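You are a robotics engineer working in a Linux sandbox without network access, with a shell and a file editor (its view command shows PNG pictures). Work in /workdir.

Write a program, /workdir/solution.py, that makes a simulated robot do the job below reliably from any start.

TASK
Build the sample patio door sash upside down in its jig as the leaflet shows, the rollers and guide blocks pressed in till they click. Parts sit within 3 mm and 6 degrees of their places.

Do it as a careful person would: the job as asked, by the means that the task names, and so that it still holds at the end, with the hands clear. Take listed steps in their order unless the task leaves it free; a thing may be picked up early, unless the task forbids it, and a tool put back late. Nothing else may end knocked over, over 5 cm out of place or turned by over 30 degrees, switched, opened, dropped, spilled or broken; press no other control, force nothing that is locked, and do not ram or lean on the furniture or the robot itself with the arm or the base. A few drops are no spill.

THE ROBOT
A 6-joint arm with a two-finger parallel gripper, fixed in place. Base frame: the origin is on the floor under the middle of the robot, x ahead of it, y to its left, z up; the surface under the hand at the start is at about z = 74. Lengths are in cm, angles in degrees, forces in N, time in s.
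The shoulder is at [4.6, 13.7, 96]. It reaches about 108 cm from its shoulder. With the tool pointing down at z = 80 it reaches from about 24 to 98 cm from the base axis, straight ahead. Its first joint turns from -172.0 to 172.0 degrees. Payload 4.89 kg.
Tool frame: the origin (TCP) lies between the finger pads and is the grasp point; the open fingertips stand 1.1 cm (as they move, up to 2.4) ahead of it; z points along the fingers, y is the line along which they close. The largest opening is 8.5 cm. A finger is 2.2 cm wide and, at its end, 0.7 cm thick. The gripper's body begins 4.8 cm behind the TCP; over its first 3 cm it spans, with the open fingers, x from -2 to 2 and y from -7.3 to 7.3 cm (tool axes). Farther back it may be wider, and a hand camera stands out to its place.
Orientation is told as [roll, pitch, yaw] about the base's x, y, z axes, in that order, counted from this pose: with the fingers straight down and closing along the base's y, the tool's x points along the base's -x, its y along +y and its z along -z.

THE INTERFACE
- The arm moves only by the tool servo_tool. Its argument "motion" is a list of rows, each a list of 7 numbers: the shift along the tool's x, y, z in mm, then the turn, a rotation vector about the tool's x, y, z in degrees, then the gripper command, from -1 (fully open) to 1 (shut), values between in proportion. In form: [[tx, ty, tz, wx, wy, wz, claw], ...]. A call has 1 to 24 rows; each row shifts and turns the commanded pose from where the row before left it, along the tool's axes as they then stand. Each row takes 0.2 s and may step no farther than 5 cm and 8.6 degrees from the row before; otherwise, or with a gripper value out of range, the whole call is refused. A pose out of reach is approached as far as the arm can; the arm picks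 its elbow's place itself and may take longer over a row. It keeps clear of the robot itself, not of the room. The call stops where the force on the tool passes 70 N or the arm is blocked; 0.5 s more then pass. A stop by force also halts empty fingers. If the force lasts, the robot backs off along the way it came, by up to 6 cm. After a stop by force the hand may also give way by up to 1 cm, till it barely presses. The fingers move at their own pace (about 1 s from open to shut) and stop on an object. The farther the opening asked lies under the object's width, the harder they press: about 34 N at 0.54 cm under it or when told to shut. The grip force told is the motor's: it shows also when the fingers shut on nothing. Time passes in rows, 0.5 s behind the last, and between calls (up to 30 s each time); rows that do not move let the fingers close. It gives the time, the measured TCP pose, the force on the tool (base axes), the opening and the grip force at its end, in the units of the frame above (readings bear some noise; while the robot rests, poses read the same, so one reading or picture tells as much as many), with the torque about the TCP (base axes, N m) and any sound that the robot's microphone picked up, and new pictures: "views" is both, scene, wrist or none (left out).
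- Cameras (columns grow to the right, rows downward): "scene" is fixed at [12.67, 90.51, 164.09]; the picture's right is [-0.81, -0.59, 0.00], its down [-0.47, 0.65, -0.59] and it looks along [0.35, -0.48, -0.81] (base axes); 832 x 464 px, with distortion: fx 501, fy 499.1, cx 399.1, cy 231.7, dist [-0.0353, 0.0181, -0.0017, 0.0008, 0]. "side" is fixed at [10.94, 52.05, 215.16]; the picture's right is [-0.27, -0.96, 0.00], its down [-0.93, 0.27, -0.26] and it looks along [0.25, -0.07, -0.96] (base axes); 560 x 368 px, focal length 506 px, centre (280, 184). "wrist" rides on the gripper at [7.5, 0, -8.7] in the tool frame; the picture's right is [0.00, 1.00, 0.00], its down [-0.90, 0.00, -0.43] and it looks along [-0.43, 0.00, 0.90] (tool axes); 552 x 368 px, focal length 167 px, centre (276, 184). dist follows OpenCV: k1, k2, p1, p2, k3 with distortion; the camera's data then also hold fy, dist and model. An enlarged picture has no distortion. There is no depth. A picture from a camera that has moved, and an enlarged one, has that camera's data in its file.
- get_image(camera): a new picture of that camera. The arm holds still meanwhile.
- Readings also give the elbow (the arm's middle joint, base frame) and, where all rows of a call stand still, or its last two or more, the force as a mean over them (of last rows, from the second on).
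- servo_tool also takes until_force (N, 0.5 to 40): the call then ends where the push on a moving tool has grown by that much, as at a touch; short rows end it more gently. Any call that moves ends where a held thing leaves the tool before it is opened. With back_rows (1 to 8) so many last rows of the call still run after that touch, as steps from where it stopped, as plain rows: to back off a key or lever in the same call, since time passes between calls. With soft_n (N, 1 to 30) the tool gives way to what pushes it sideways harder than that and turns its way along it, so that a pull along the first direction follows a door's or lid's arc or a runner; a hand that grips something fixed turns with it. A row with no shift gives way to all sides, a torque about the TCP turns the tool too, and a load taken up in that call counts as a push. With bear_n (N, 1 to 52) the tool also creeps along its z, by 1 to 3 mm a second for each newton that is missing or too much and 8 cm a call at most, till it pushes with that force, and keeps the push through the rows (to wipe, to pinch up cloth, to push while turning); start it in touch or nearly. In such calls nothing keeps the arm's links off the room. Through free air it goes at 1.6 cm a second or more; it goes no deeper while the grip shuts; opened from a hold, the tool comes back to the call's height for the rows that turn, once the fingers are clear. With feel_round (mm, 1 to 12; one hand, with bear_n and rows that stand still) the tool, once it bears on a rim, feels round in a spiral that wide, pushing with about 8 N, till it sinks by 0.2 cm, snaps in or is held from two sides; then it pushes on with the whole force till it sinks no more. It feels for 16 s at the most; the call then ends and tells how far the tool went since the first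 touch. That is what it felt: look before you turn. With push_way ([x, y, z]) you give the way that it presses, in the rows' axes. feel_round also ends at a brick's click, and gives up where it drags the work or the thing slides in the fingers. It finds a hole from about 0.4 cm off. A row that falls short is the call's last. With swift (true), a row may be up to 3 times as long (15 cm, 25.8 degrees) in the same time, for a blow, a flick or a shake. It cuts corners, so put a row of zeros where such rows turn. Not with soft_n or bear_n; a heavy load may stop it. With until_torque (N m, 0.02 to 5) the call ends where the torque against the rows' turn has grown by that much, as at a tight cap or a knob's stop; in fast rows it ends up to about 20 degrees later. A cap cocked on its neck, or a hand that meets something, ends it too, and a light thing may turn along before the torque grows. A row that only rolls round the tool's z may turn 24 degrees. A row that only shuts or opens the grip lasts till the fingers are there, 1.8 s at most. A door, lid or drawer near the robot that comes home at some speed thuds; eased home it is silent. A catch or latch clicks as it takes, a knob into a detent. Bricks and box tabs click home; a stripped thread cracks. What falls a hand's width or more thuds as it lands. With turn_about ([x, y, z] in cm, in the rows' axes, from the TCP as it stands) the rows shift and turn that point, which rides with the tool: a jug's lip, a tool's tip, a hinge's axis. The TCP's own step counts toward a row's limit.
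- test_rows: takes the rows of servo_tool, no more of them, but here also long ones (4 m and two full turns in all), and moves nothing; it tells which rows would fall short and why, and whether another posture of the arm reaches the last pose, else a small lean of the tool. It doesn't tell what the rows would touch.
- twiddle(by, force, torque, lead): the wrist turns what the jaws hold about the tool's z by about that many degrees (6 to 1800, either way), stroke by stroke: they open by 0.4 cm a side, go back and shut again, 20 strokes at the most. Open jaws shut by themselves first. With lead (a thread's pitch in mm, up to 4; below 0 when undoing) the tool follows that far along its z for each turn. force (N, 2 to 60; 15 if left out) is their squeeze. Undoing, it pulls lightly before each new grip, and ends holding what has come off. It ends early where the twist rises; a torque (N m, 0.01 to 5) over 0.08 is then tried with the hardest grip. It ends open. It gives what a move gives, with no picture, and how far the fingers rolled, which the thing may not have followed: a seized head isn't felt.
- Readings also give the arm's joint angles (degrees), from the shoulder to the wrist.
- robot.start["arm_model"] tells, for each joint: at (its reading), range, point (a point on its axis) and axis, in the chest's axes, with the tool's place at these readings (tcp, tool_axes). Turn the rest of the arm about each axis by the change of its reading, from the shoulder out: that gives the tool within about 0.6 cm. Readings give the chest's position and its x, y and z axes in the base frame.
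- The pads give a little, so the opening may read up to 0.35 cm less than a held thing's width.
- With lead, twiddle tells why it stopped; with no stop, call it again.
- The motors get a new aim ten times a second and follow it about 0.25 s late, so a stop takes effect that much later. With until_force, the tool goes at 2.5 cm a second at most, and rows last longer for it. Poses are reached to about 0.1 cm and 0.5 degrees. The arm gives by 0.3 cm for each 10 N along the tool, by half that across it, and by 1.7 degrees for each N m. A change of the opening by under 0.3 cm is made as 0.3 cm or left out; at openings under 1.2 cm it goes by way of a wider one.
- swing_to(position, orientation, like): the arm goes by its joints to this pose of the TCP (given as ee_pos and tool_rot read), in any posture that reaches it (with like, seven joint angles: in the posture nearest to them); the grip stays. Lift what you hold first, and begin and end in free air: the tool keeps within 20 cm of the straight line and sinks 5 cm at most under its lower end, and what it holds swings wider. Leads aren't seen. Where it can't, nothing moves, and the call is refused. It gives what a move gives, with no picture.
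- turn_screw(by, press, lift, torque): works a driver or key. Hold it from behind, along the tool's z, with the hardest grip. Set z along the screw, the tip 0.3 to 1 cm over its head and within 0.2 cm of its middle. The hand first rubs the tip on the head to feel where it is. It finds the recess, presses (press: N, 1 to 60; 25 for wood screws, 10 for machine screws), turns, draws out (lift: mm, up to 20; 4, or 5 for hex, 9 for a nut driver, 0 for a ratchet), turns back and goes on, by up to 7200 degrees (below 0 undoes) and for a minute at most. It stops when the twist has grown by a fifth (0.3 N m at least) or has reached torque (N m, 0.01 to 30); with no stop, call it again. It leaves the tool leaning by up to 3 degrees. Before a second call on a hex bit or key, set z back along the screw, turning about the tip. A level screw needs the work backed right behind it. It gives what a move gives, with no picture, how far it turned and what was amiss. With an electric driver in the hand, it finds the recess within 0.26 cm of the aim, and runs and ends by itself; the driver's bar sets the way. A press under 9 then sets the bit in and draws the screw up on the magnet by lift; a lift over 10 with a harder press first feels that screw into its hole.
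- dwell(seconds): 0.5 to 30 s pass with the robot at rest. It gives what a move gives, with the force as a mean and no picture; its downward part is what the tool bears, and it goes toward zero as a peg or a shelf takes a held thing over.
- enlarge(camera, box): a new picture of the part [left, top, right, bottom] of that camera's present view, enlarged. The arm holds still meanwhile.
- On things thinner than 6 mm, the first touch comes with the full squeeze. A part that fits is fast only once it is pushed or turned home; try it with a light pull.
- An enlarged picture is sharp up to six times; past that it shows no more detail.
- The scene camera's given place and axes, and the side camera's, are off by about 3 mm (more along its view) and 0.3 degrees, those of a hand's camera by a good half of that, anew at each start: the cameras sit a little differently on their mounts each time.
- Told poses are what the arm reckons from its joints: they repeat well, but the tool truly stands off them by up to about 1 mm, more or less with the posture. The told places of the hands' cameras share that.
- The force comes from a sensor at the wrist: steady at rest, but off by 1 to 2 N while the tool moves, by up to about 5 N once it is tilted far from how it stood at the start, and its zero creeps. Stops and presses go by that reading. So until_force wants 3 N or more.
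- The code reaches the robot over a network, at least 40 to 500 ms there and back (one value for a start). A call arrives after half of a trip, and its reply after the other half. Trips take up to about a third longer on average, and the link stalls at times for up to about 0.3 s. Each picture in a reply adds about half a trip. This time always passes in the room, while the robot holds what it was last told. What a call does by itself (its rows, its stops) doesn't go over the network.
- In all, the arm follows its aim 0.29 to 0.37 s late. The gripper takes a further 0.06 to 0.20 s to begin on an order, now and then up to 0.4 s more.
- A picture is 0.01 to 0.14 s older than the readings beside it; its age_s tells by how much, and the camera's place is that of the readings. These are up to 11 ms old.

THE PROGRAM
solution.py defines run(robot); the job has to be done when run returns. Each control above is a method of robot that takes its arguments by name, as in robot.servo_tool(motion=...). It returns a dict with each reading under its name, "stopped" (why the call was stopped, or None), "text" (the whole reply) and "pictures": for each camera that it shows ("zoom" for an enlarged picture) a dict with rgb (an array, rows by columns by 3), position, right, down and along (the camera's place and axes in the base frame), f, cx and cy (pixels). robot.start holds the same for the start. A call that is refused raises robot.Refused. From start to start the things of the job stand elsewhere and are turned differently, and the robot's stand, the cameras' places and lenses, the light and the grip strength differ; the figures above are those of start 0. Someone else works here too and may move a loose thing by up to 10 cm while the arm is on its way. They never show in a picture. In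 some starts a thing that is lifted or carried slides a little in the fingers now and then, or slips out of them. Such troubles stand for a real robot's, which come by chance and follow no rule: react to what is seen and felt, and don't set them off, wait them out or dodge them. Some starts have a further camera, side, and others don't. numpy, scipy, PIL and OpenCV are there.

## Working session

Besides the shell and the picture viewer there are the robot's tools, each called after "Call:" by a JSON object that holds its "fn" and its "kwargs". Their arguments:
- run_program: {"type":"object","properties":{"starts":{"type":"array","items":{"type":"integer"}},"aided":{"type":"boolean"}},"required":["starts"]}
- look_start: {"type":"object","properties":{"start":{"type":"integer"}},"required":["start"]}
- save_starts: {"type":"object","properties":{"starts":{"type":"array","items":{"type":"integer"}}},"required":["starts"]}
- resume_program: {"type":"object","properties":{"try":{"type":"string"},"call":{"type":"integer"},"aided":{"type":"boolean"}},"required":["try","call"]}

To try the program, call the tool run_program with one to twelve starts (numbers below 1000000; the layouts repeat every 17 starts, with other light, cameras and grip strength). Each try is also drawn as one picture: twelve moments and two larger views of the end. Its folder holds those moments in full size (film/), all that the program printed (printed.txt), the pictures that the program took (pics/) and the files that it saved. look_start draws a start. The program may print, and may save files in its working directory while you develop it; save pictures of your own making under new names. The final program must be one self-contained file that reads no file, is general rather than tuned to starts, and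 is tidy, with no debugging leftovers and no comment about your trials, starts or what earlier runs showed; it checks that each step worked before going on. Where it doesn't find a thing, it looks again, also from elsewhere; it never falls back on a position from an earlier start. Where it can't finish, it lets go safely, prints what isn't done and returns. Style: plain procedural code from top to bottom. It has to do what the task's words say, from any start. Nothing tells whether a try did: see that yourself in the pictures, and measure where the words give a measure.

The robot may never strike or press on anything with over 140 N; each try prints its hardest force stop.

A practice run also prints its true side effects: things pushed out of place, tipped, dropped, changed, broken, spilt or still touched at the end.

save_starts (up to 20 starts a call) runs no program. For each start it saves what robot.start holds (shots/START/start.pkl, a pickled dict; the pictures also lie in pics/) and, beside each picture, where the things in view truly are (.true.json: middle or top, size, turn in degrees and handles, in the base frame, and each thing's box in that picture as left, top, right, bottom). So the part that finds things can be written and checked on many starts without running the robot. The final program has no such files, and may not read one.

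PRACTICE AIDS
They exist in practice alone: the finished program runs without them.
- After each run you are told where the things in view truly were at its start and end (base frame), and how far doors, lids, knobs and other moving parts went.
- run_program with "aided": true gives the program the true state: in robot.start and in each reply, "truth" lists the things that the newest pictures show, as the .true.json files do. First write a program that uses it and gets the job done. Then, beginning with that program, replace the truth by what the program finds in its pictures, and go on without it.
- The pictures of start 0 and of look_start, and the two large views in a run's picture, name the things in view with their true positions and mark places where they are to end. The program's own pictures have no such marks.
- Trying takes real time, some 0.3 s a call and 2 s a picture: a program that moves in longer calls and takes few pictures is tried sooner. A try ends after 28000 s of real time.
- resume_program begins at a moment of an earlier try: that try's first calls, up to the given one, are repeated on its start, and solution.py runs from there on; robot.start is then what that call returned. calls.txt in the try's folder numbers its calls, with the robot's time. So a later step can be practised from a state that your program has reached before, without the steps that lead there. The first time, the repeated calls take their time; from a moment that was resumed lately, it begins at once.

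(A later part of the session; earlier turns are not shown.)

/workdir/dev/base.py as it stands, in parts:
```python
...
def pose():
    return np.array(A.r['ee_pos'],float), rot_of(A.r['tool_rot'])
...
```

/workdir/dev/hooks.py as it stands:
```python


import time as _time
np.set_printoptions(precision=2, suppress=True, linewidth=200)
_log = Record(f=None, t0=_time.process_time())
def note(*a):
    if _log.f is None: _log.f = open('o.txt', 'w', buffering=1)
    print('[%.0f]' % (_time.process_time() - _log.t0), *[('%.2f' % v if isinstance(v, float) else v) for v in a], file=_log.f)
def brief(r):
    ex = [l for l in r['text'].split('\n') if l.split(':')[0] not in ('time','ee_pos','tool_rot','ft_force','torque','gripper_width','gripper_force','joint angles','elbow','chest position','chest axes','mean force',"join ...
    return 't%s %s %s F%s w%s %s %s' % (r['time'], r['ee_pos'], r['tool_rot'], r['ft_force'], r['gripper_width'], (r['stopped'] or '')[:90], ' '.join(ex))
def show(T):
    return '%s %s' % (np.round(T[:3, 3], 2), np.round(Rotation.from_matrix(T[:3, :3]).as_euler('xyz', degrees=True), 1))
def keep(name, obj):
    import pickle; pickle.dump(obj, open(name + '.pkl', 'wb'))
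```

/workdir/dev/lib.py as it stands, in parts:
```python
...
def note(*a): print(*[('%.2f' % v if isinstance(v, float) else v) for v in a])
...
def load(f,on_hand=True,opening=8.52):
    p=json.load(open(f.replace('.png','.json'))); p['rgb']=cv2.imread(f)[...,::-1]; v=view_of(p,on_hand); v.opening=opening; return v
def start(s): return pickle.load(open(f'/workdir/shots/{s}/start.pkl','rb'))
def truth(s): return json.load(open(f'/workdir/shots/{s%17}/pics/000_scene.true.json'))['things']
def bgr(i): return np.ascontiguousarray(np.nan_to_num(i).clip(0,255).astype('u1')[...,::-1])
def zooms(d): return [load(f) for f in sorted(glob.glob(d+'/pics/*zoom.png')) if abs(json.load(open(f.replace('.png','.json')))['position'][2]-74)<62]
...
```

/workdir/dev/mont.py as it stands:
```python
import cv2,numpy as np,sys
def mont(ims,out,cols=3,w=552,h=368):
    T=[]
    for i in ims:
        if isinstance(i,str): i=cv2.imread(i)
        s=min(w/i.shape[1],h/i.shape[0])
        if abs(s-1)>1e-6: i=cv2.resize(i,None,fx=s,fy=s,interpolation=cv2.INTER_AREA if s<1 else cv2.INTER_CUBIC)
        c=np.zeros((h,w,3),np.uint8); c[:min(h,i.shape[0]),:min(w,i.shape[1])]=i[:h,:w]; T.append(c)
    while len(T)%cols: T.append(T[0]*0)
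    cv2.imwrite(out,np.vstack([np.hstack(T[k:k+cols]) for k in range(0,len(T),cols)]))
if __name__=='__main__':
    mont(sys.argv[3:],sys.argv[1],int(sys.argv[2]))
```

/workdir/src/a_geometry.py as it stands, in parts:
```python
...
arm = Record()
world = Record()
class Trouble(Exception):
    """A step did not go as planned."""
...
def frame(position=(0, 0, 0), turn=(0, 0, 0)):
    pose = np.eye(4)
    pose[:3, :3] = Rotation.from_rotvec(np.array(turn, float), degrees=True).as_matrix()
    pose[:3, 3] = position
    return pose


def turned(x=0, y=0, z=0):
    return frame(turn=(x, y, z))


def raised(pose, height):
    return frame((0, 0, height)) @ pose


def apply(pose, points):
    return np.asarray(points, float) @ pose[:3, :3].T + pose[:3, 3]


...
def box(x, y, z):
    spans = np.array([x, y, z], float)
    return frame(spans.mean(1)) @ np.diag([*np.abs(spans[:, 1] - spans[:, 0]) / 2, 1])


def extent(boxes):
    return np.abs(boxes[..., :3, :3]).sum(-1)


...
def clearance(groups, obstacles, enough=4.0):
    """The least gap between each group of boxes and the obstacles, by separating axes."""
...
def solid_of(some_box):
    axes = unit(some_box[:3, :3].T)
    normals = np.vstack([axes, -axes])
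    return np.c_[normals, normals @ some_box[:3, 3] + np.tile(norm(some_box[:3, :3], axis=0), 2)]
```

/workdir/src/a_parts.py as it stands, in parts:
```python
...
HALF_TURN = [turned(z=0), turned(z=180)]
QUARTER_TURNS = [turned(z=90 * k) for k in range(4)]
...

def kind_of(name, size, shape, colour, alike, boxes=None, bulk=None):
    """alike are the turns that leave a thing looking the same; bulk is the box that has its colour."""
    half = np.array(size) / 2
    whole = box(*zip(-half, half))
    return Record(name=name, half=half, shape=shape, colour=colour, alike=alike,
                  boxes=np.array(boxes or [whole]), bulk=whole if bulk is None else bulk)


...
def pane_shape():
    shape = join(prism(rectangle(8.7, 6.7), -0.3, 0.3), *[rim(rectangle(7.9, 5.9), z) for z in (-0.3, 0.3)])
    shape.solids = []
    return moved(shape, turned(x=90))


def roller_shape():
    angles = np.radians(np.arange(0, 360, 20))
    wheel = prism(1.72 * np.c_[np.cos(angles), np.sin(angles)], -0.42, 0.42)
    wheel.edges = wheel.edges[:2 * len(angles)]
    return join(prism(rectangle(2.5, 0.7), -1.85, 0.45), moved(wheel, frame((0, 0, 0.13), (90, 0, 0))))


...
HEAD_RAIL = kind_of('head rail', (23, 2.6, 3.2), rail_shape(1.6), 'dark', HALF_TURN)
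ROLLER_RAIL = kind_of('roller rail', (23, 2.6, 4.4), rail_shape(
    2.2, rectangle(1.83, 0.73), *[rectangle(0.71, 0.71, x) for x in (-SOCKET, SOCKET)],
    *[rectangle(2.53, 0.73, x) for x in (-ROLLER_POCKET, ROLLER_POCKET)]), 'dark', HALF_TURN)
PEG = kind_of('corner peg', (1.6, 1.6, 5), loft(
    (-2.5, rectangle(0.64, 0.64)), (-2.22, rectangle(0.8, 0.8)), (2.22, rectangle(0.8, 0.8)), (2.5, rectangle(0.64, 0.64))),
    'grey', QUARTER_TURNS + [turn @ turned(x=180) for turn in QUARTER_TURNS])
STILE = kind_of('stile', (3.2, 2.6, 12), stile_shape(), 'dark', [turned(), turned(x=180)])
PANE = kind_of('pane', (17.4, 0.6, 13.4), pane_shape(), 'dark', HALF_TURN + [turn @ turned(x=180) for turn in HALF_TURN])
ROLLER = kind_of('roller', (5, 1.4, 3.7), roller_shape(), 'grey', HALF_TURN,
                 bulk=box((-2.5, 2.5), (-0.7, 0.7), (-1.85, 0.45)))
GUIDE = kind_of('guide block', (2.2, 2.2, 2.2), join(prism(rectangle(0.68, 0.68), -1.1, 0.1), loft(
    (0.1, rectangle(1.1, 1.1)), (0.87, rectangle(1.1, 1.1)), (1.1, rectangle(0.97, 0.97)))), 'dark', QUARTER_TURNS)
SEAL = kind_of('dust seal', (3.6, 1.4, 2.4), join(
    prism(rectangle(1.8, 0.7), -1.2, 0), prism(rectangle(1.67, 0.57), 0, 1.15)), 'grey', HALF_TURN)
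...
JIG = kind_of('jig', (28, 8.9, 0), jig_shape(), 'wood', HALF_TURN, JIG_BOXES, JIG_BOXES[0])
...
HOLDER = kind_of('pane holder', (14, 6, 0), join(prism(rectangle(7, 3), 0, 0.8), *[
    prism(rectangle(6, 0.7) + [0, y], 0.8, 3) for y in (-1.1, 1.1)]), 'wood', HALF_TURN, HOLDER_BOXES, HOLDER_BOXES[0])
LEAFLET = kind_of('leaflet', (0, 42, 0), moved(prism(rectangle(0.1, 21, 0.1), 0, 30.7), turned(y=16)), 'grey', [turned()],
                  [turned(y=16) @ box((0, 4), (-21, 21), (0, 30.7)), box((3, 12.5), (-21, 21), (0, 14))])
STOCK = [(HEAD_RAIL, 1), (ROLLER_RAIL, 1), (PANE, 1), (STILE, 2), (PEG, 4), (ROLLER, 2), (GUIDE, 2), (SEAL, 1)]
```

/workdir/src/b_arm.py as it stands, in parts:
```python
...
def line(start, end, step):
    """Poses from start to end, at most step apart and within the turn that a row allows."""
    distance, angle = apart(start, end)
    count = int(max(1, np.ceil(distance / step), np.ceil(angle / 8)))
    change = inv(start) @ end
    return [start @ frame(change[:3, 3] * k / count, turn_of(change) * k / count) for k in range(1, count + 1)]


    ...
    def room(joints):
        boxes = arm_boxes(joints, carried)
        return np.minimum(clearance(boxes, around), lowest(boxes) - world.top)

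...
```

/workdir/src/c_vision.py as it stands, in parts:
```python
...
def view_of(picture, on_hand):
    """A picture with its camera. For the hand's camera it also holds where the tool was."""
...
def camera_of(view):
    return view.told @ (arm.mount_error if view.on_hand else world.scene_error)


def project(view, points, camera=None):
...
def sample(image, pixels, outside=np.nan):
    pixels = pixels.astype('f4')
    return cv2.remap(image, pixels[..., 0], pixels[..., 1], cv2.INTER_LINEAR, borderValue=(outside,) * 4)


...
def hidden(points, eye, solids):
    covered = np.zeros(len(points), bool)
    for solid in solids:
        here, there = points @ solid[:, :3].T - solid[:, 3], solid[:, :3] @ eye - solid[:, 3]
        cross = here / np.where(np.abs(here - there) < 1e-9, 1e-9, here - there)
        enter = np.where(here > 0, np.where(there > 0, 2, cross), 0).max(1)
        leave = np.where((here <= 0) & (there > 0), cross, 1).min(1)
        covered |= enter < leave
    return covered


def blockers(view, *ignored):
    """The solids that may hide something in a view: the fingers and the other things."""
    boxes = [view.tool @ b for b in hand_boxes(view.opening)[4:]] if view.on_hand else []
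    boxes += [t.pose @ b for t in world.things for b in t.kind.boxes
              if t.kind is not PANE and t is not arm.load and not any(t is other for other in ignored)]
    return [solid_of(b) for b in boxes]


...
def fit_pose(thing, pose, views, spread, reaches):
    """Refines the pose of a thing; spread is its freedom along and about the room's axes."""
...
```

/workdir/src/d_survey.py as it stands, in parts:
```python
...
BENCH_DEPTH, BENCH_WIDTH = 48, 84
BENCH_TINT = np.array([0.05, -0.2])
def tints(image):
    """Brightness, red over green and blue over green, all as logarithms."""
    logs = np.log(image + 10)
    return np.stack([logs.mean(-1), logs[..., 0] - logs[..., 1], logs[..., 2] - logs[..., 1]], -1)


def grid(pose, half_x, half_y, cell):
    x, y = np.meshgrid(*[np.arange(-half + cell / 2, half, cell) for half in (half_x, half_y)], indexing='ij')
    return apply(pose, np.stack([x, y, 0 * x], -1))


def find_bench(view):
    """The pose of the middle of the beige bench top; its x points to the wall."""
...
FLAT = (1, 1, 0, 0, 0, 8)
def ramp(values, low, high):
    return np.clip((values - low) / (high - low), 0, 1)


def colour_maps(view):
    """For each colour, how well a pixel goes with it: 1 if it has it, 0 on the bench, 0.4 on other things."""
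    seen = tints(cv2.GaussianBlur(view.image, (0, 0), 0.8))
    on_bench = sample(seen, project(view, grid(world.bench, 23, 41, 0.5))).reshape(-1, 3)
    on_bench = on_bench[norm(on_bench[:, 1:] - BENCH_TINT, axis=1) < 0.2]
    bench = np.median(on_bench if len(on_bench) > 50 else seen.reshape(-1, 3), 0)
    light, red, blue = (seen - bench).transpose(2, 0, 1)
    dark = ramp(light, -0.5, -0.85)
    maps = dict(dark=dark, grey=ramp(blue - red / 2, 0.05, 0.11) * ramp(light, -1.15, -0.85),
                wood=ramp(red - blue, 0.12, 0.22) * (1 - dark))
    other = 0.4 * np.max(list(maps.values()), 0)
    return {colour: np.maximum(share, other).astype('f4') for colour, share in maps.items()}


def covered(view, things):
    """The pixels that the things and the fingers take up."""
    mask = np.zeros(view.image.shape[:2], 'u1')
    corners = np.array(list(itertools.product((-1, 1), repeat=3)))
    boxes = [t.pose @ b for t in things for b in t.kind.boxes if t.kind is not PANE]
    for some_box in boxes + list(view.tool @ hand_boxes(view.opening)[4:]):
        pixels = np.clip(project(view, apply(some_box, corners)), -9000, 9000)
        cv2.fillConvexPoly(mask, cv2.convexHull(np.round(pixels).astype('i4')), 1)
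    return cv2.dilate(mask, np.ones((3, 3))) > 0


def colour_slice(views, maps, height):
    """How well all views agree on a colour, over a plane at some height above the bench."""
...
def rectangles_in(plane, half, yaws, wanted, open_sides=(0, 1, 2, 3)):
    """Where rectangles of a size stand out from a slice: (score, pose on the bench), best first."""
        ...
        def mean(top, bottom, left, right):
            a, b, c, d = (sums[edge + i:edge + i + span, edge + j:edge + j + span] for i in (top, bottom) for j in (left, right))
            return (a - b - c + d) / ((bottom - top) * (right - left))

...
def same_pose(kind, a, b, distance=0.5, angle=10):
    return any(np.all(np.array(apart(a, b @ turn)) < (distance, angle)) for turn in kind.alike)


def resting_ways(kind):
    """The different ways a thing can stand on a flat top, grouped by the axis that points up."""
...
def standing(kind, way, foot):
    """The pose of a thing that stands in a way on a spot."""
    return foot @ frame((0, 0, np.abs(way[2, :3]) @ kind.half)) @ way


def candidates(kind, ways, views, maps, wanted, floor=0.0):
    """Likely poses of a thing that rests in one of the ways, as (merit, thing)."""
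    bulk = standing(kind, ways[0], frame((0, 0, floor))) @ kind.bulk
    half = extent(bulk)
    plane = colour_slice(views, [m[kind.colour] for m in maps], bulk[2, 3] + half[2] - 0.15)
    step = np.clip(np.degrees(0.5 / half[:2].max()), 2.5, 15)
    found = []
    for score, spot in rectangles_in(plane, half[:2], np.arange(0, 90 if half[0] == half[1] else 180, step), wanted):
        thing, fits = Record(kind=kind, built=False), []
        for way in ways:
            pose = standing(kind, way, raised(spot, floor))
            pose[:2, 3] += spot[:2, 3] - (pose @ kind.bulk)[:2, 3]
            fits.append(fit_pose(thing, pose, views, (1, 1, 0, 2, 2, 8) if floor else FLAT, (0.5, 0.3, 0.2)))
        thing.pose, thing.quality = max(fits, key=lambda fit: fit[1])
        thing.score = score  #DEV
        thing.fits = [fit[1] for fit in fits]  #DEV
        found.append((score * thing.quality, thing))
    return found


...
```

```bash
cd /workdir; grep -h -v servo runs/014_*/o.txt | cut -c1-130; cat > dev/t3.py <<'E'
exec(open('/workdir/dev/lib.py').read())
import time
NAMES={'head rail':HEAD_RAIL,'corner peg':PEG,'sash stile':STILE,'acrylic pane':PANE,'roller rail':ROLLER_RAIL,'dust seal':SEAL,'sash roller':ROLLER,'guide block':GUIDE}
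for s in map(int,sys.argv[1:]):
    V=zooms(f'runs/014_start{s}')[:8]; world.bench=find_bench(view_of(start(s%17)['pictures']['scene'],False)); t0=time.time()
    arm.mount_error=pickle.load(open(f'runs/014_start{s}/cal.pkl','rb'))[0]
    maps=[colour_maps(v) for v in V]; TT=pickle.load(open(f'runs/014_start{s}/truth.pkl','rb'))+truth(s)
    for kind,n in [(JIG,1),(HOLDER,1)]+STOCK:
        o=[]; bad=[]
        for g,ways in enumerate(resting_ways(kind)):
            for m,t in candidates(kind,ways,V,maps,n+1,0.8 if kind is PANE and g==0 else 0):
                near=min(TT,key=lambda u:norm(u['centre']-t.pose[:3,3])); d=norm(near['centre']-t.pose[:3,3])
                if NAMES.get(near['name']) is kind and d<.5 and g==(kind is ROLLER): o.append('OK%s%.2f*%s'%(np.round(t.pose[:3,3]-near['centre'],2)[:2],t.score,np.array(t.fits)))
                else: bad.append((m,'%d:%.2f*%.2f'%(g,t.score,t.quality)))
        print(kind.name,*o,'|',*[b for _,b in sorted(bad)[::-1][:3]])
mont([bgr(v.image) for v in V],'pics/m1.png',4,414,276)
E
python3 dev/t3.py 13 32
```

```text
[0] bench 1.05 [71. 43. 74.] [0. 0. 0.]
[1] leaflet 0.75 0.61 [81.95 63.68 74.  ] [ 0.   0.  -0.6]
[1] leaflet 0.44 0.18 [45.32 34.27 74.  ] [0.  0.  6.9]
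[1] leaflet 0.42 0.19 [45.59 23.46 74.  ] [0.  0.  2.3]
[2] calibration [-0.11 -0.1  -0.07  0.19  0.03  0.05 -0.05  0.28 -0.04 -0.03] 0.80
[2] [68.43 42.52 73.96] [ 0.  0. 90.]
[0] bench 0.95 [72. 47. 74.] [0. 0. 0.]
[1] leaflet 0.49 0.60 [79.94 67.59 74.  ] [ 0.   0.  -1.8]
[1] leaflet 0.40 0.17 [45.66 41.64 74.  ] [ 0.   0.  -0.1]
[1] leaflet 0.34 0.35 [95.12 16.92 74.  ] [0.  0.  0.5]
[2] calibration [-0.03 -0.09 -0.21  0.08  0.14  0.17  0.17  0.22 -0.03 -0.04] 0.70
[2] [68.49 47.52 73.97] [ 0.  0. 90.]
[0] bench 1.08 [61. 42. 74.] [0. 0. 0.]
[1] leaflet 0.73 0.64 [70.27 62.   74.  ] [ 0.   0.  -0.7]
[1] leaflet 0.52 0.13 [35.47 26.4  74.  ] [0.  0.  2.2]
[1] leaflet 0.52 0.15 [34.19 45.05 74.  ] [ 0.   0.  -1.9]
[2] calibration [-0.13  0.03 -0.07  0.03  0.01  0.02 -0.12  0.02 -0.04  0.  ] 0.67
[2] [58.52 42.42 73.96] [ 0.  0. 90.]
[0] bench 1.14 [76. 33. 74.] [0. 0. 0.]
[1] leaflet 0.60 0.77 [87.09 52.45 74.  ] [0.  0.  0.6]
[1] leaflet 0.41 0.55 [99.59  2.47 74.  ] [0.  0.  0.1]
[1] leaflet 0.35 0.43 [ 99.61 -18.49  74.  ] [0.  0.  0.1]
[2] calibration [ 0.06  0.04 -0.3   0.11  0.15 -0.19  0.1   0.15 -0.09  0.07] 0.81
[2] [73.52 32.55 73.91] [ 0.  0. 90.]
[0] bench 1.16 [80. 33. 74.] [0. 0. 0.]
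[1] leaflet 0.61 0.80 [91.6  52.63 74.  ] [ 0.   0.  -0.1]
[1] leaflet 0.39 0.34 [91.72 63.66 74.  ] [ 0.   0.  -4.3]
[1] leaflet 0.32 0.18 [54.99 33.84 74.  ] [ 0.   0.  -2.1]
[2] calibration [-0.31  0.11 -0.1  -0.14  0.13 -0.06 -0.25 -0.21 -0.04 -0.02] 0.76
[2] [78.53 32.38 73.96] [ 0.  0. 90.]
[0] bench 1.09 [66. 37. 74.] [0. 0. 0.]
[1] leaflet 0.62 0.72 [75.68 55.89 74.  ] [ 0.  0. -2.]
[1] leaflet 0.46 0.18 [40.39 24.24 74.  ] [0.  0.  2.1]
[1] leaflet 0.45 0.16 [39.68 45.36 74.  ] [ 0.   0.  -3.7]
[2] calibration [ 0.05  0.02 -0.46  0.04  0.14  0.    0.13  0.2  -0.05  0.07] 0.74
[2] [63.51 37.52 73.95] [ 0.  0. 90.]
bench 0.95 [72. 47. 74.] [0. 0. 0.]
jig | 0:0.75*0.71 0:0.42*0.24
pane holder | 0:0.39*0.33 0:0.33*0.17
head rail | 1:0.35*0.32 0:0.30*0.29 2:0.33*0.17
roller rail OK[ 0.3  -0.08]0.29*[0.42 0.37] | 1:0.32*0.27 0:0.21*0.20 1:0.19*0.22
pane OK[-0.28 -0.4 ]0.43*[0.5] | 0:0.19*0.27 2:0.18*0.20 2:0.17*0.11
stile OK[ 0.   -0.01]0.51*[0.61 0.78] OK[-0.44  0.06]0.42*[0.31 0.29] | 1:0.25*0.25 2:0.24*0.24 2:0.28*0.21
corner peg OK[-0.03  0.03]0.86*[0.7] OK[ 0.05 -0.01]0.85*[0.75] OK[ 0.02 -0.05]0.81*[0.76] OK[-0.03 -0.03]0.74*[0.72] | 1:0.72*0.59 1:0.65*0.51 1:0.73*0.37
roller OK[-0.05 -0.03]0.73*[0.74 0.58] OK[-0.09  0.14]0.71*[0.67 0.71] | 0:0.67*0.48 2:0.73*0.39 2:0.74*0.38
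guide block OK[ 0.02 -0.05]0.65*[0.78 0.38] OK[ 0. -0.]0.61*[0.79 0.4 ] | 1:0.65*0.58 1:0.61*0.51 0:0.54*0.25
dust seal OK[ 0.03 -0.01]0.80*[0.61 0.45] | 0:0.67*0.54 1:0.74*0.35 2:0.66*0.38
bench 1.04 [80. 32. 74.] [0. 0. 0.]
jig | 0:0.79*0.75 0:0.46*0.24
pane holder | 0:0.44*0.42 0:0.33*0.18
head rail | 0:0.30*0.70 1:0.40*0.34 2:0.28*0.45
roller rail OK[ 0.03 -0.14]0.34*[0.83 0.63] | 1:0.36*0.27 2:0.27*0.33 2:0.33*0.23
pane | 0:0.45*0.53 2:0.26*0.37 0:0.27*0.32
stile OK[-0.37 -0.06]0.36*[0.21 0.25] | 1:0.43*0.33 0:0.30*0.39 2:0.39*0.27
corner peg OK[ 0.03 -0.09]0.85*[0.71] OK[-0.01  0.11]0.84*[0.48] OK[ 0.05 -0.1 ]0.81*[0.59] | 1:0.71*0.53 1:0.68*0.45 1:0.78*0.38
roller OK[-0.09 -0.11]0.73*[0.66 0.67] OK[-0.01 -0.19]0.70*[0.64 0.75] | 0:0.67*0.49 2:0.74*0.43 0:0.70*0.38
guide block OK[ 0.04 -0.19]0.79*[0.74 0.35] OK[ 0.01 -0.18]0.62*[0.75 0.39] | 1:0.79*0.49 1:0.62*0.52 1:0.51*0.26
dust seal OK[ 0.1  -0.07]0.84*[0.66 0.59] | 1:0.74*0.49 2:0.66*0.36 2:0.74*0.32
```

View /workdir/pics/m1.png

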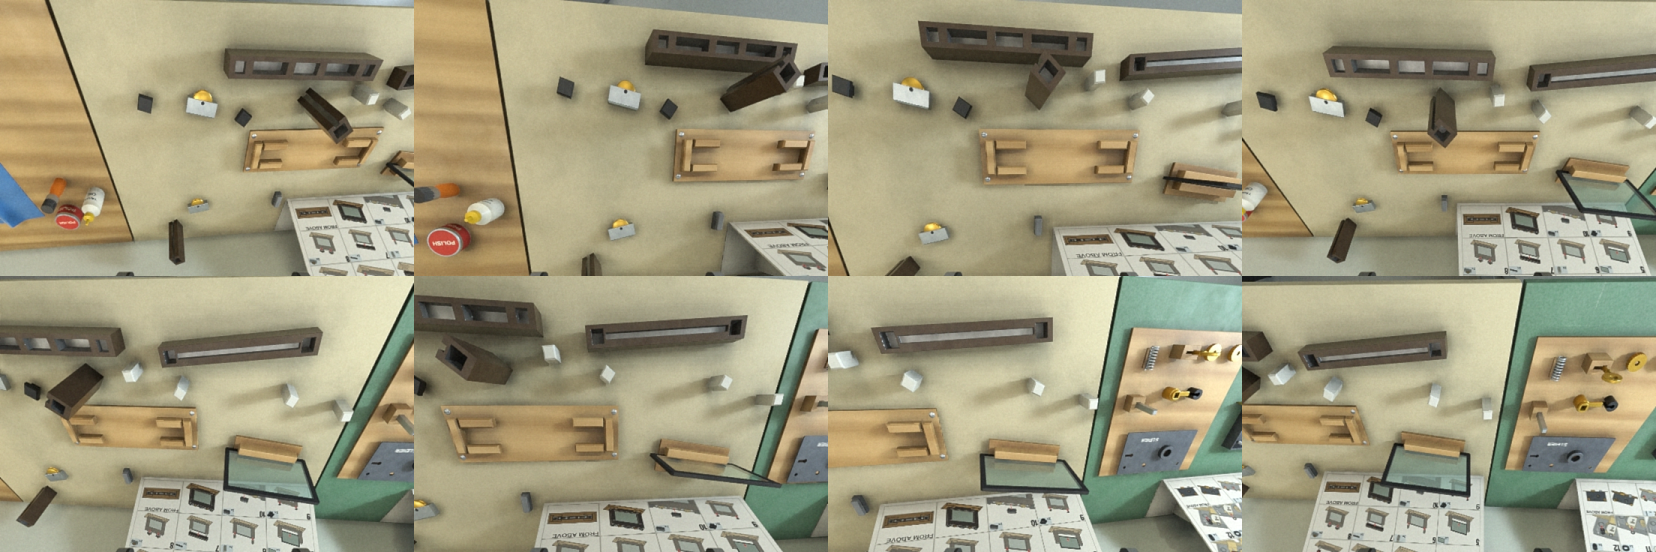

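```bash
cd /workdir; cat > dev/t4.py <<'E'
exec(open('/workdir/dev/lib.py').read())
ims=[]
for s in (13,32):
    V=zooms(f'runs/014_start{s}')[:8]; world.bench=find_bench(view_of(start(s%17)['pictures']['scene'],False))
    arm.mount_error=pickle.load(open(f'runs/014_start{s}/cal.pkl','rb'))[0]
    maps=[colour_maps(v) for v in V]
    g=lambda a:bgr(np.dstack([a]*3)*255)
    ims+=[bgr(V[4].image),g(maps[4]['dark'])]+[g(colour_slice(V,[m['dark'] for m in maps],h)) for h in (3.05,11.85)]
mont(ims,'pics/m1.png',2,700,400)
E
python3 dev/t4.py
```

```text
bench 0.95 [72. 47. 74.] [0. 0. 0.]
bench 1.04 [80. 32. 74.] [0. 0. 0.]
```

View /workdir/pics/m1.png

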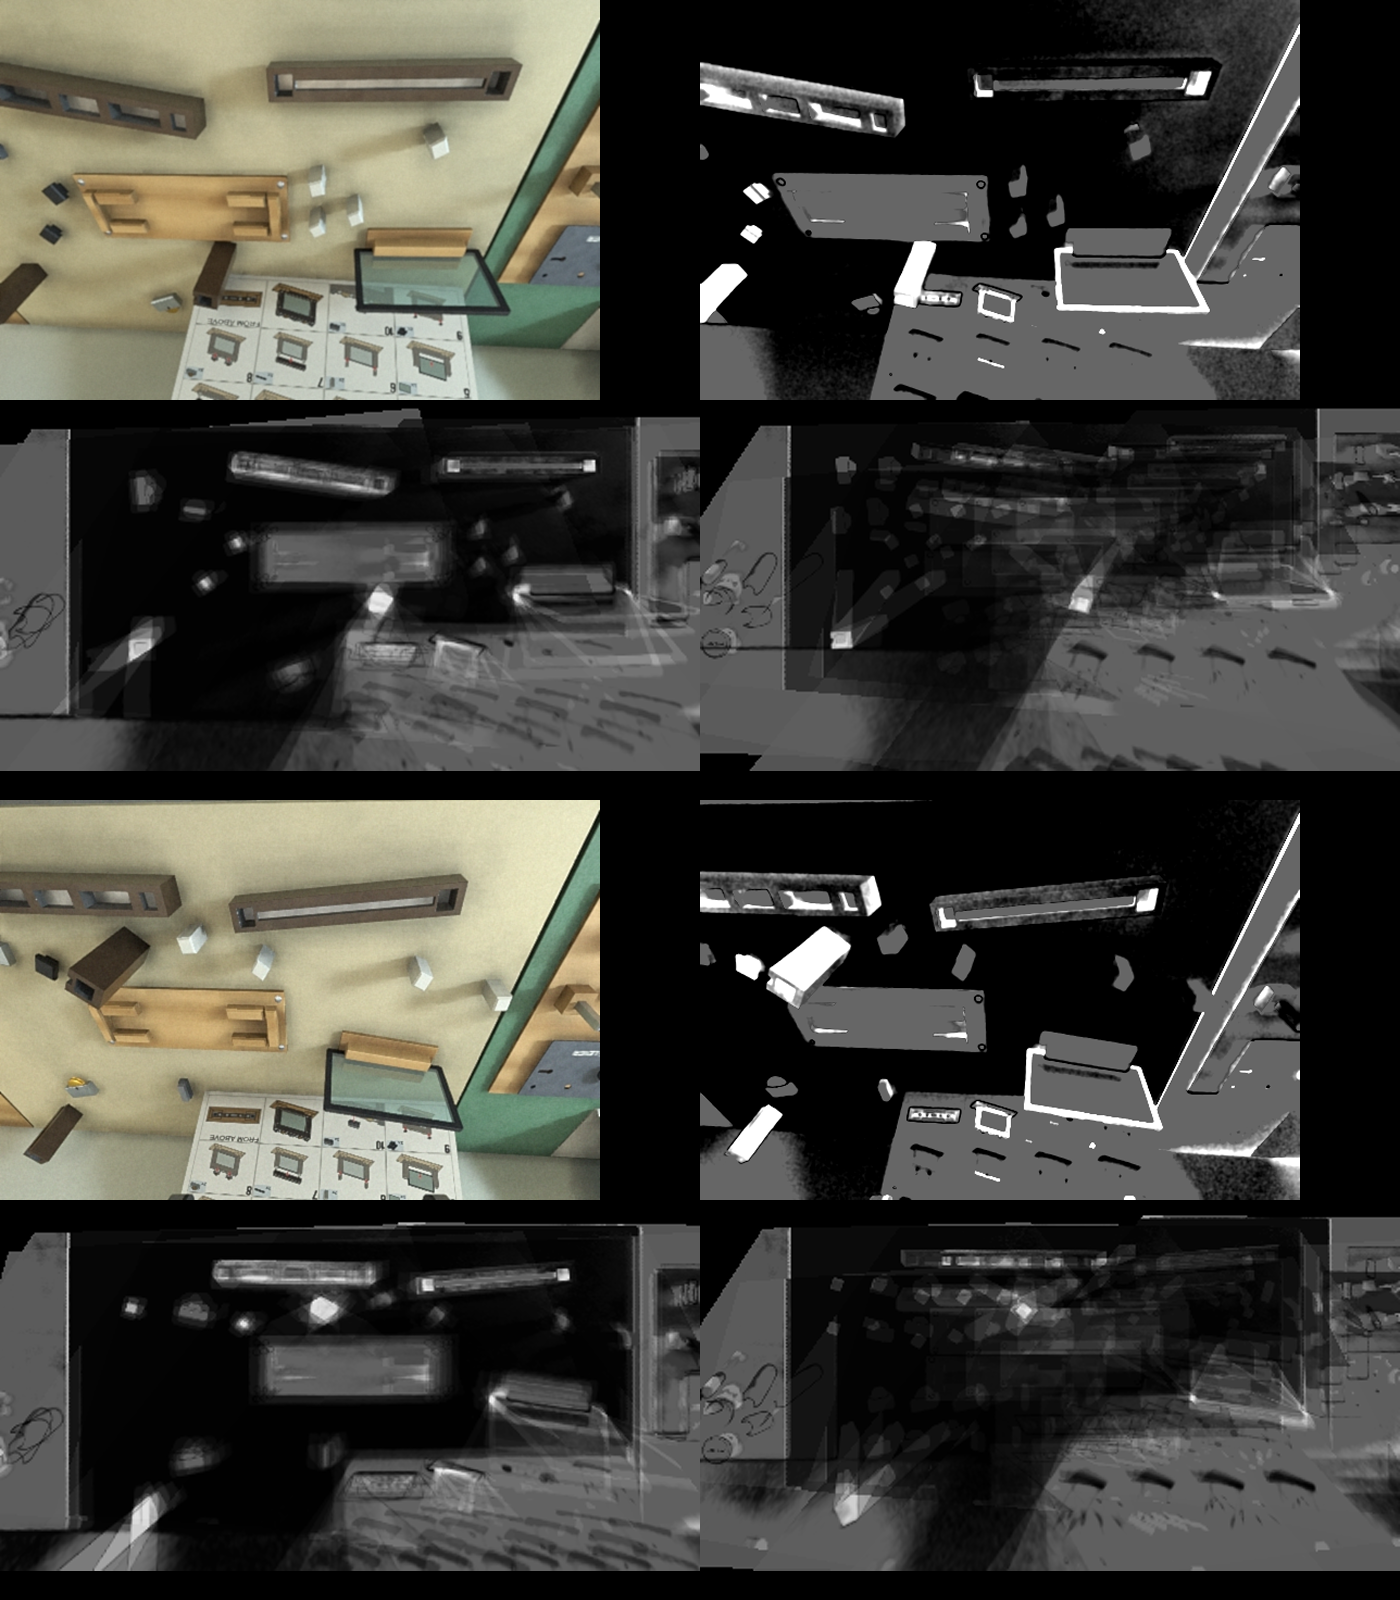

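```bash
cd /workdir; python3 - <<'E'
p='src/d_survey.py'; s=open(p).read()
a=s.index('def colour_maps'); b=s.index('    dark = ramp(light')
s=s[:a]+'''def against_bench(view):
    """The tints of a view, less those of the bare bench nearby."""
    seen = tints(cv2.GaussianBlur(view.image, (0, 0), 0.8))
    on_bench = sample(seen, project(view, grid(world.bench, 23, 41, 0.5))).reshape(-1, 3)
    on_bench = on_bench[norm(on_bench[:, 1:] - BENCH_TINT, axis=1) < 0.2]
    seen -= np.median(on_bench if len(on_bench) > 50 else seen.reshape(-1, 3), 0)
    for _ in range(2):
        small = seen[2::4, 2::4]
        bare = np.exp(-((small / [0.25, 0.035, 0.05]) ** 2).sum(-1, keepdims=True)).astype('f4')
        drift = cv2.GaussianBlur(small * bare, (0, 0), 10) / (cv2.GaussianBlur(bare, (0, 0), 10)[..., None] + 0.02)
        seen -= cv2.resize(drift, seen.shape[1::-1])
    return seen


def colour_maps(view):
    """For each colour, how well a pixel goes with it: 1 if it has it, 0 on the bench, 0.4 on other things."""
    light, red, blue = against_bench(view).transpose(2, 0, 1)
'''+s[b:]
open(p,'w').write(s)
E
cat >> dev/lib.py <<'E'
NAMES={'head rail':HEAD_RAIL,'corner peg':PEG,'sash stile':STILE,'acrylic pane':PANE,'roller rail':ROLLER_RAIL,'dust seal':SEAL,'sash roller':ROLLER,'guide block':GUIDE}
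def true_things(s):
    out=[]
    for t in truth(s):
        if t['name'] in NAMES:
            k=NAMES[t['name']]; out.append(Record(kind=k,built=False,pose=frame(t['centre'],(0,0,t['yaw']))@(turned(x=90) if k is ROLLER else turned())))
    return out
E
cat > dev/t4.py <<'E'
exec(open('/workdir/dev/lib.py').read())
D={}
for d in glob.glob('runs/014_*')+glob.glob('runs/013_*'):
    s=int(d.split('start')[1]); V=zooms(d)[:7]; world.bench=find_bench(view_of(start(s%17)['pictures']['scene'],False)); TH=true_things(s)
    arm.mount_error=pickle.load(open(d+'/cal.pkl','rb'))[0] if '014' in d else np.eye(4)
    J=Record(kind=JIG,pose=world.bench@frame((-2.5,0,0),(0,0,90)))
    for v in V:
        t=against_bench(v)
        for th in TH:
            B=th.pose@th.kind.bulk; up=np.abs(B[2,:3]).argmax(); P=np.random.uniform(-.5,.5,(6,3)); P[:,up]=np.sign(B[2,up])
            if th.kind in (HEAD_RAIL,ROLLER_RAIL): P[:,1]=np.random.choice([-.78,.78],6)
            if th.kind is STILE: P[:,0]=-.75
            if th.kind is PANE: continue
            P=apply(B,P); P=P[~hidden(P+[0,0,.1],camera_of(v)[:3,3],[solid_of(o.pose@o.kind.boxes[0]) for o in TH if o is not th])]
            if len(P): D.setdefault({HEAD_RAIL.name:'rail',ROLLER_RAIL.name:'rail',STILE.name:'rail'}.get(th.kind.name,th.kind.name),[]).append(sample(t,project(v,P)[None])[0])
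        D.setdefault('jig',[]).append(sample(t,project(v,apply(J.pose,np.c_[np.random.uniform(-11,11,20),np.random.uniform(-2.5,2.5,20),np.ones(20)]))[None])[0])
        m=covered(v,TH+[J]); m=cv2.dilate(m.astype('u1'),np.ones((7,7))); tt=t.copy(); tt[m>0]=np.nan
        G=grid(world.bench@frame((-9,0,0)),14,40,1); x=sample(tt,project(v,G)).reshape(-1,3); x=x[np.isfinite(x[:,0])]
        D.setdefault('a bench',[]).append(np.r_[x[::40],x[x[:,0]<-.25][::3]])
ims=[np.full((500,800,3),255,'u1') for _ in range(2)]; cols={'a bench':(0,180,0),'corner peg':(255,0,0),'dust seal':(255,200,0),'guide block':(0,0,0),'jig':(0,160,255),'rail':(0,0,220),'roller':(255,0,255)}
for k in sorted(D):
    x=np.concatenate(D[k]); x=x[np.isfinite(x).all(1)]; print(k,len(x),np.percentile(x,[2,50,98],axis=0).T.round(2).tolist())
    for p in x[np.random.permutation(len(x))[:3000]]:
        cv2.circle(ims[0],(int(600+p[0]*400),int(250-p[2]*600)),1,cols[k],-1); cv2.circle(ims[1],(int(300+p[1]*1200),int(250-p[2]*600)),1,cols[k],-1)
for i in range(-6,3): cv2.line(ims[0],(600+i*100,0),(600+i*100,500),(200,200,200)); cv2.line(ims[1],(300+(i+4)*120-240,0),(300+(i+4)*120-240,500),(200,200,200)); [cv2.line(m,(0,250+(i+2)*60),(800,250+(i+2)*60),(200,200,200)) for m in ims]
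cv2.imwrite('pics/m1.png',np.hstack(ims))
E
python3 dev/t4.py | grep -v '^bench'
```

```text
a bench 5141 [[-1.24, -0.27, 0.1], [-0.06, 0.01, 0.19], [-0.21, -0.01, 0.14]]
corner peg 1443 [[0.09, 0.28, 0.41], [-0.06, -0.05, -0.02], [0.08, 0.13, 0.16]]
dust seal 420 [[-0.32, -0.2, -0.11], [-0.09, -0.07, -0.03], [0.1, 0.19, 0.22]]
guide block 792 [[-1.04, -0.81, -0.66], [-0.08, -0.05, -0.02], [0.14, 0.18, 0.21]]
jig 1961 [[-0.74, -0.08, 0.12], [0.1, 0.13, 0.2], [-0.23, -0.14, -0.07]]
rail 1406 [[-0.88, -0.64, -0.24], [0.01, 0.08, 0.12], [-0.04, 0.03, 0.12]]
roller 859 [[-0.2, 0.15, 0.51], [-0.11, -0.08, -0.05], [0.12, 0.18, 0.21]]
```

View /workdir/pics/m1.png

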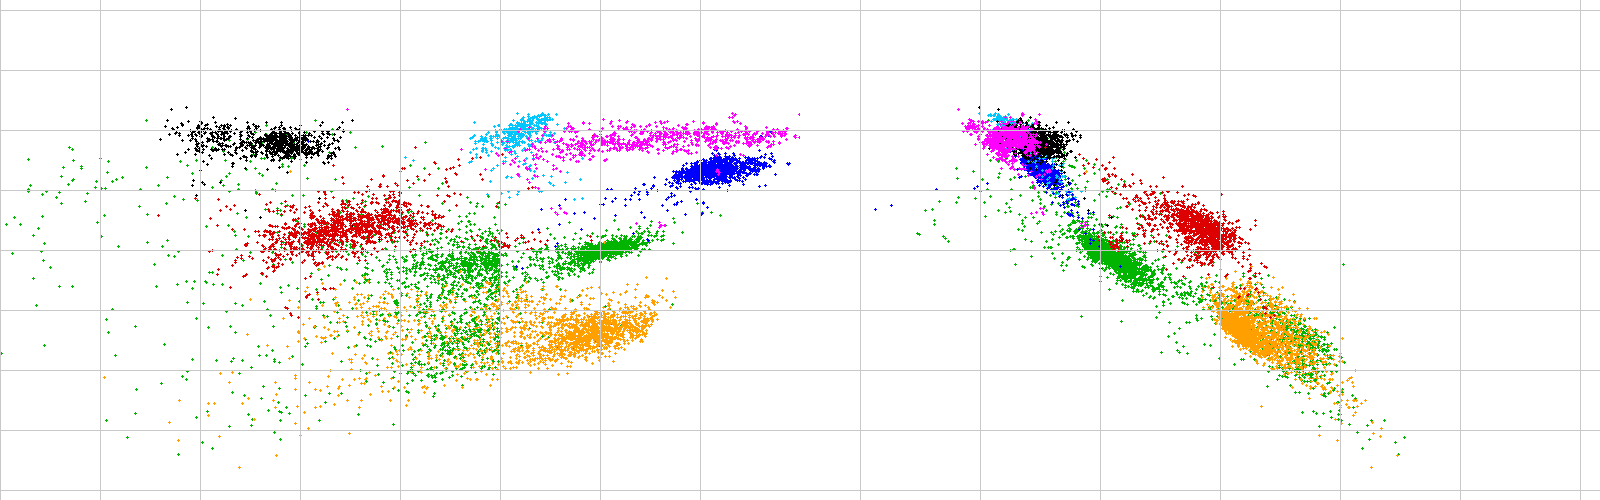

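```bash
cd /workdir; python3 - <<'E'
p='src/d_survey.py'; s=open(p).read()
a=s.index('    dark = ramp(light'); b=s.index('def covered')
s=s[:a]+'''    dark = ramp(3 * (red + blue) - light, 0.5, 0.75) * ramp(light, -0.25, -0.4)
    neutral = ramp(blue - red / 2, 0.05, 0.11)
    silver = neutral * ramp(light, -0.75, -0.55)
    maps = dict(dark=dark, silver=silver, white=silver * ramp(light, -0.3, -0.05), grey=silver * ramp(light, 0.2, 0),
                wood=ramp(red - blue, 0.12, 0.22) * ramp(light, -1.1, -0.8))
    other = 0.4 * np.max([neutral, *maps.values()], 0)
    return {colour: np.maximum(share, other).astype('f4') for colour, share in maps.items()}


'''+s[b:]
s=s.replace('''    boxes = [t.pose @ b for t in things for b in t.kind.boxes if t.kind is not PANE]
''','''    boxes = [t.pose @ b for t in things for b in t.kind.opaque]
''')
a=s.index('def candidates')
s=s[:a]+'''def colour_at(point, colour, views):
    shares = [sample(view.colours[colour], project(view, point)[None, None])[0, 0] for view in views]
    return np.mean([share for share in shares if np.isfinite(share)] or [0])


def best_way(thing, poses, views, spread, reaches):
    """Sets a thing to the pose that fits best, of some that fill about the same room."""
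    fits = [fit_pose(thing, pose, views, spread, reaches) for pose in poses]
    if thing.kind is ROLLER:
        fits = [(pose, quality * (0.4 + 0.6 * colour_at(apply(pose, (0, 0, 1.2)), 'wood', views))) for pose, quality in fits]
    thing.pose, thing.quality = max(fits, key=lambda fit: fit[1])
    thing.fits = [fit[1] for fit in fits]  #DEV


def candidates(kind, ways, views, masks, wanted, floor=0.0):
    """Things of a kind that may be resting in one of the ways, each with a merit."""
    bulk = standing(kind, ways[0], frame((0, 0, floor))) @ kind.bulk
    half = extent(bulk)
    maps = [np.where(mask, np.nan, view.colours[kind.colour]) for view, mask in zip(views, masks)]
    plane = colour_slice(views, maps, bulk[2, 3] + half[2] - 0.15)
    step = np.clip(np.degrees(0.4 / half[:2].max()), 2, 12)
    found = []
    for score, spot in rectangles_in(plane, half[:2], np.arange(0, 90 if half[0] == half[1] else 180, step), wanted):
        poses = [standing(kind, way, raised(spot, floor)) for way in ways]
        poses = [frame((spot - pose @ kind.bulk)[:3, 3] * [1, 1, 0]) @ pose for pose in poses]
        thing = Record(kind=kind, built=False)
        best_way(thing, poses, views, (1, 1, 0, 2, 2, 8) if floor else FLAT, (0.7, 0.45, 0.3, 0.2))
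        thing.merit = score * thing.quality ** 2
        thing.score = score  #DEV
        found.append(thing)
    return found


def missing(kind):
    return dict((k.name, count) for k, count in STOCK)[kind.name] - sum(t.kind is kind for t in world.things)


def search(kinds, views):
    """Adds to the known things those of the kinds that the views show."""
    for _ in range(2):
        masks = [covered(view, world.things) for view in views]
        found = []
        for kind in (kind for kind in kinds if missing(kind)):
            for group, ways in enumerate(resting_ways(kind)):
                found += candidates(kind, ways, views, masks, missing(kind) + 1, 0.8 if kind is PANE and group == 0 else 0)
        count = len(world.things)
        for thing in sorted(found, key=lambda t: -t.merit):
            others = [t.pose @ t.kind.boxes for t in world.things if {t.kind.name, thing.kind.name} != {PANE.name, HOLDER.name}]
            free = not others or clearance((thing.pose @ thing.kind.boxes)[None], np.concatenate(others))[0] > -0.3
            if free and thing.score > .15: note('   cand', thing.kind.name, show(thing.pose), thing.score, np.array(thing.fits), missing(thing.kind))  #DEV
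            if free and missing(thing.kind) and thing.quality > 0.42 and thing.merit > 0.08:
                world.things.append(thing)
        if len(world.things) == count:
            break


def find_leaflet(views):
    plane = colour_slice(views, [view.colours['silver'] for view in views], 0.5)
    leaflet = Record(kind=LEAFLET, built=False, merit=0)
    for score, spot in rectangles_in(plane, (1.5, 21), np.arange(-30, 31, 2), 4, open_sides=(1, 3)):
        pose, quality = fit_pose(leaflet, spot @ frame((-1.5, 0, 0)), views, FLAT, (1.5, 1, 0.6, 0.3))
        if abs(apply(inv(world.bench), pose[:3, 3])[0]) < BENCH_DEPTH / 2 - 5 and score * quality > leaflet.merit:
            leaflet.pose, leaflet.merit = pose, score * quality
    if leaflet.merit < 0.1:
        raise Trouble('the leaflet was not found')
    world.things.append(leaflet)
'''
open(p,'w').write(s)
p='src/a_parts.py'; s=open(p).read()
s=s.replace("boxes=None, bulk=None):","boxes=None, bulk=None, opaque=None):")
s=s.replace('''boxes=np.array(boxes or [whole]), bulk=whole if bulk is None else bulk)''','''boxes=np.array(boxes or [whole]), bulk=whole if bulk is None else bulk, opaque=opaque or boxes or [whole])''')
s=s.replace("    'grey', QUARTER_TURNS + [","    'white', QUARTER_TURNS + [").replace("roller_shape(), 'grey'","roller_shape(), 'silver'").replace("turned(y=16)), 'grey'","turned(y=16)), 'silver'")
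s=s.replace('''pane_shape(), 'dark', HALF_TURN + [turn @ turned(x=180) for turn in HALF_TURN])''','''pane_shape(), 'dark', HALF_TURN + [turn @ turned(x=180) for turn in HALF_TURN],
               opaque=[turn @ bar for turn in (turned(), turned(y=180))
                       for bar in (box((-8.7, 8.7), (-0.3, 0.3), (5.9, 6.7)), box((7.9, 8.7), (-0.3, 0.3), (-6.7, 6.7)))])''')
s=s.replace("STOCK = [(HEAD_RAIL, 1), (ROLLER_RAIL, 1), (PANE, 1), (STILE, 2), (PEG, 4), (ROLLER, 2), (GUIDE, 2), (SEAL, 1)]","STOCK = [(JIG, 1), (HOLDER, 1), (HEAD_RAIL, 1), (ROLLER_RAIL, 1), (PANE, 1), (STILE, 2),\n         (PEG, 4), (ROLLER, 2), (GUIDE, 2), (SEAL, 1)]")
open(p,'w').write(s)
p='src/c_vision.py'; s=open(p).read()
s=s.replace('''    boxes += [t.pose @ b for t in world.things for b in t.kind.boxes
              if t.kind is not PANE and t is not arm.load and not any(t is other for other in ignored)]
''','''    boxes += [t.pose @ b for t in world.things for b in t.kind.opaque if not any(t is other for other in (arm.load, *ignored))]
''')
s=s.replace('''    return [solid_of(b) for b in boxes]
''','''    return np.array([solid_of(b) for b in boxes]).reshape(-1, 6, 4)
''')
s=s.replace('''    covered = np.zeros(len(points), bool)
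    for solid in solids:
''','''    covered = np.zeros(len(points), bool)
    for solid in solids:
        if not len(points) or ((np.vstack([points, eye]) @ solid[:, :3].T).min(0) > solid[:, 3]).any():
            continue
''')
open(p,'w').write(s)
E
cat > dev/t3.py <<'E'
exec(open('/workdir/dev/lib.py').read())
import time
verbose='-v' in sys.argv
if not verbose: note=lambda *a:0
for d in [a for a in sys.argv[1:] if a!='-v']:
    s=int(d.split('start')[1]); V=zooms(d)[:8 if '014' in d else 7]; world.bench=find_bench(view_of(start(s%17)['pictures']['scene'],False)); t0=time.time()
    arm.mount_error=pickle.load(open(d+'/cal.pkl','rb'))[0] if '014' in d else np.eye(4)
    for v in V: v.colours=colour_maps(v)
    world.things=[]; find_leaflet(V)
    for ks in ([JIG],[HEAD_RAIL,ROLLER_RAIL,PANE,STILE],[HOLDER],[PEG,ROLLER,GUIDE,SEAL]): search(ks,V)
    TT=true_things(s); o=[]
    for u in TT:
        c=[t for t in world.things if t.kind is u.kind and same_pose(u.kind,t.pose,u.pose,.7,12)]
        o.append('%s:%.2f/%.2f'%(u.kind.name[:3],c[0].quality,c[0].merit) if c else 'MISS-'+u.kind.name)
    print(d[5:],'t%.0f'%(time.time()-t0),*o,'extra',[(t.kind.name,show(t.pose),round(t.quality,2)) for t in world.things if t.kind not in (JIG,HOLDER,LEAFLET) and not any(u.kind is t.kind and same_pose(u.kind,t.pose,u.pose,.7,12) for u in TT)],[round(t.quality,2) for t in world.things if t.kind is HOLDER])
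E
python3 dev/t3.py runs/014_*
```

```text
014_start11 t9 hea:0.85/0.50 cor:0.74/0.43 MISS-corner peg cor:0.60/0.28 cor:0.77/0.45 sti:0.86/0.43 MISS-stile pan:0.65/0.28 rol:0.89/0.55 dus:0.76/0.45 rol:0.74/0.39 gui:0.81/0.55 rol:0.77/0.49 gui:0.81/0.52 extra [('stile', '[90.49 34.47 80.  ] [0. 0. 2.]', 0.46), ('corner peg', '[76.9  55.73 76.5 ] [ 0.   0.  45.7]', 0.45)] [0.82]
014_start13 t11 MISS-head rail cor:0.75/0.50 cor:0.75/0.49 cor:0.72/0.42 cor:0.71/0.44 sti:0.78/0.38 MISS-stile pan:0.67/0.16 rol:0.79/0.41 dus:0.63/0.32 rol:0.71/0.36 gui:0.78/0.47 rol:0.63/0.28 gui:0.79/0.50 extra [('head rail', '[54.58 71.96 75.6 ] [180.    0.   90.2]', 0.8)] [0.51]
014_start17 t10 MISS-head rail MISS-corner peg cor:0.66/0.38 MISS-corner peg cor:0.63/0.31 sti:0.80/0.44 sti:0.69/0.31 pan:0.69/0.34 rol:0.77/0.39 dus:0.63/0.26 rol:0.69/0.35 gui:0.75/0.45 rol:0.55/0.20 gui:0.76/0.45 extra [('head rail', '[46.01 69.65 75.6 ] [180.    0.   87.8]', 0.77)] [0.76]
014_start3 t10 MISS-head rail cor:0.82/0.57 cor:0.79/0.54 cor:0.72/0.38 cor:0.85/0.49 sti:0.82/0.45 sti:0.86/0.48 pan:0.61/0.17 rol:0.87/0.51 dus:0.80/0.49 rol:0.79/0.47 gui:0.83/0.54 rol:0.77/0.43 gui:0.78/0.50 extra [('head rail', '[58.82 56.77 75.6 ] [180.   0. 114.]', 0.85)] []
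014_start32 t11 hea:0.82/0.47 MISS-corner peg MISS-corner peg cor:0.75/0.40 cor:0.51/0.23 MISS-stile sti:0.82/0.39 pan:0.62/0.15 rol:0.83/0.44 dus:0.67/0.37 rol:0.68/0.33 gui:0.75/0.45 rol:0.75/0.40 gui:0.74/0.45 extra [('corner peg', '[70.63 62.51 76.5 ] [ 0.   0.  52.4]', 0.45)] [0.48]
014_start9 t12 hea:0.77/0.39 cor:0.67/0.38 cor:0.75/0.46 cor:0.69/0.39 cor:0.69/0.41 sti:0.78/0.40 MISS-stile pan:0.57/0.16 MISS-roller rail dus:0.67/0.34 rol:0.75/0.41 gui:0.75/0.44 rol:0.65/0.30 gui:0.77/0.46 extra [('stile', '[66.11 11.29 80.  ] [  0.    0.  164.3]', 0.46)] [0.78]/workdir/dev/t3.py:10: UserWarning: Gimbal lock detected. Setting third angle to zero since it is not possible to uniquely determine all angles.
  for ks in ([JIG],[HEAD_RAIL,ROLLER_RAIL,PANE,STILE],[HOLDER],[PEG,ROLLER,GUIDE,SEAL]): search(ks,V)
```

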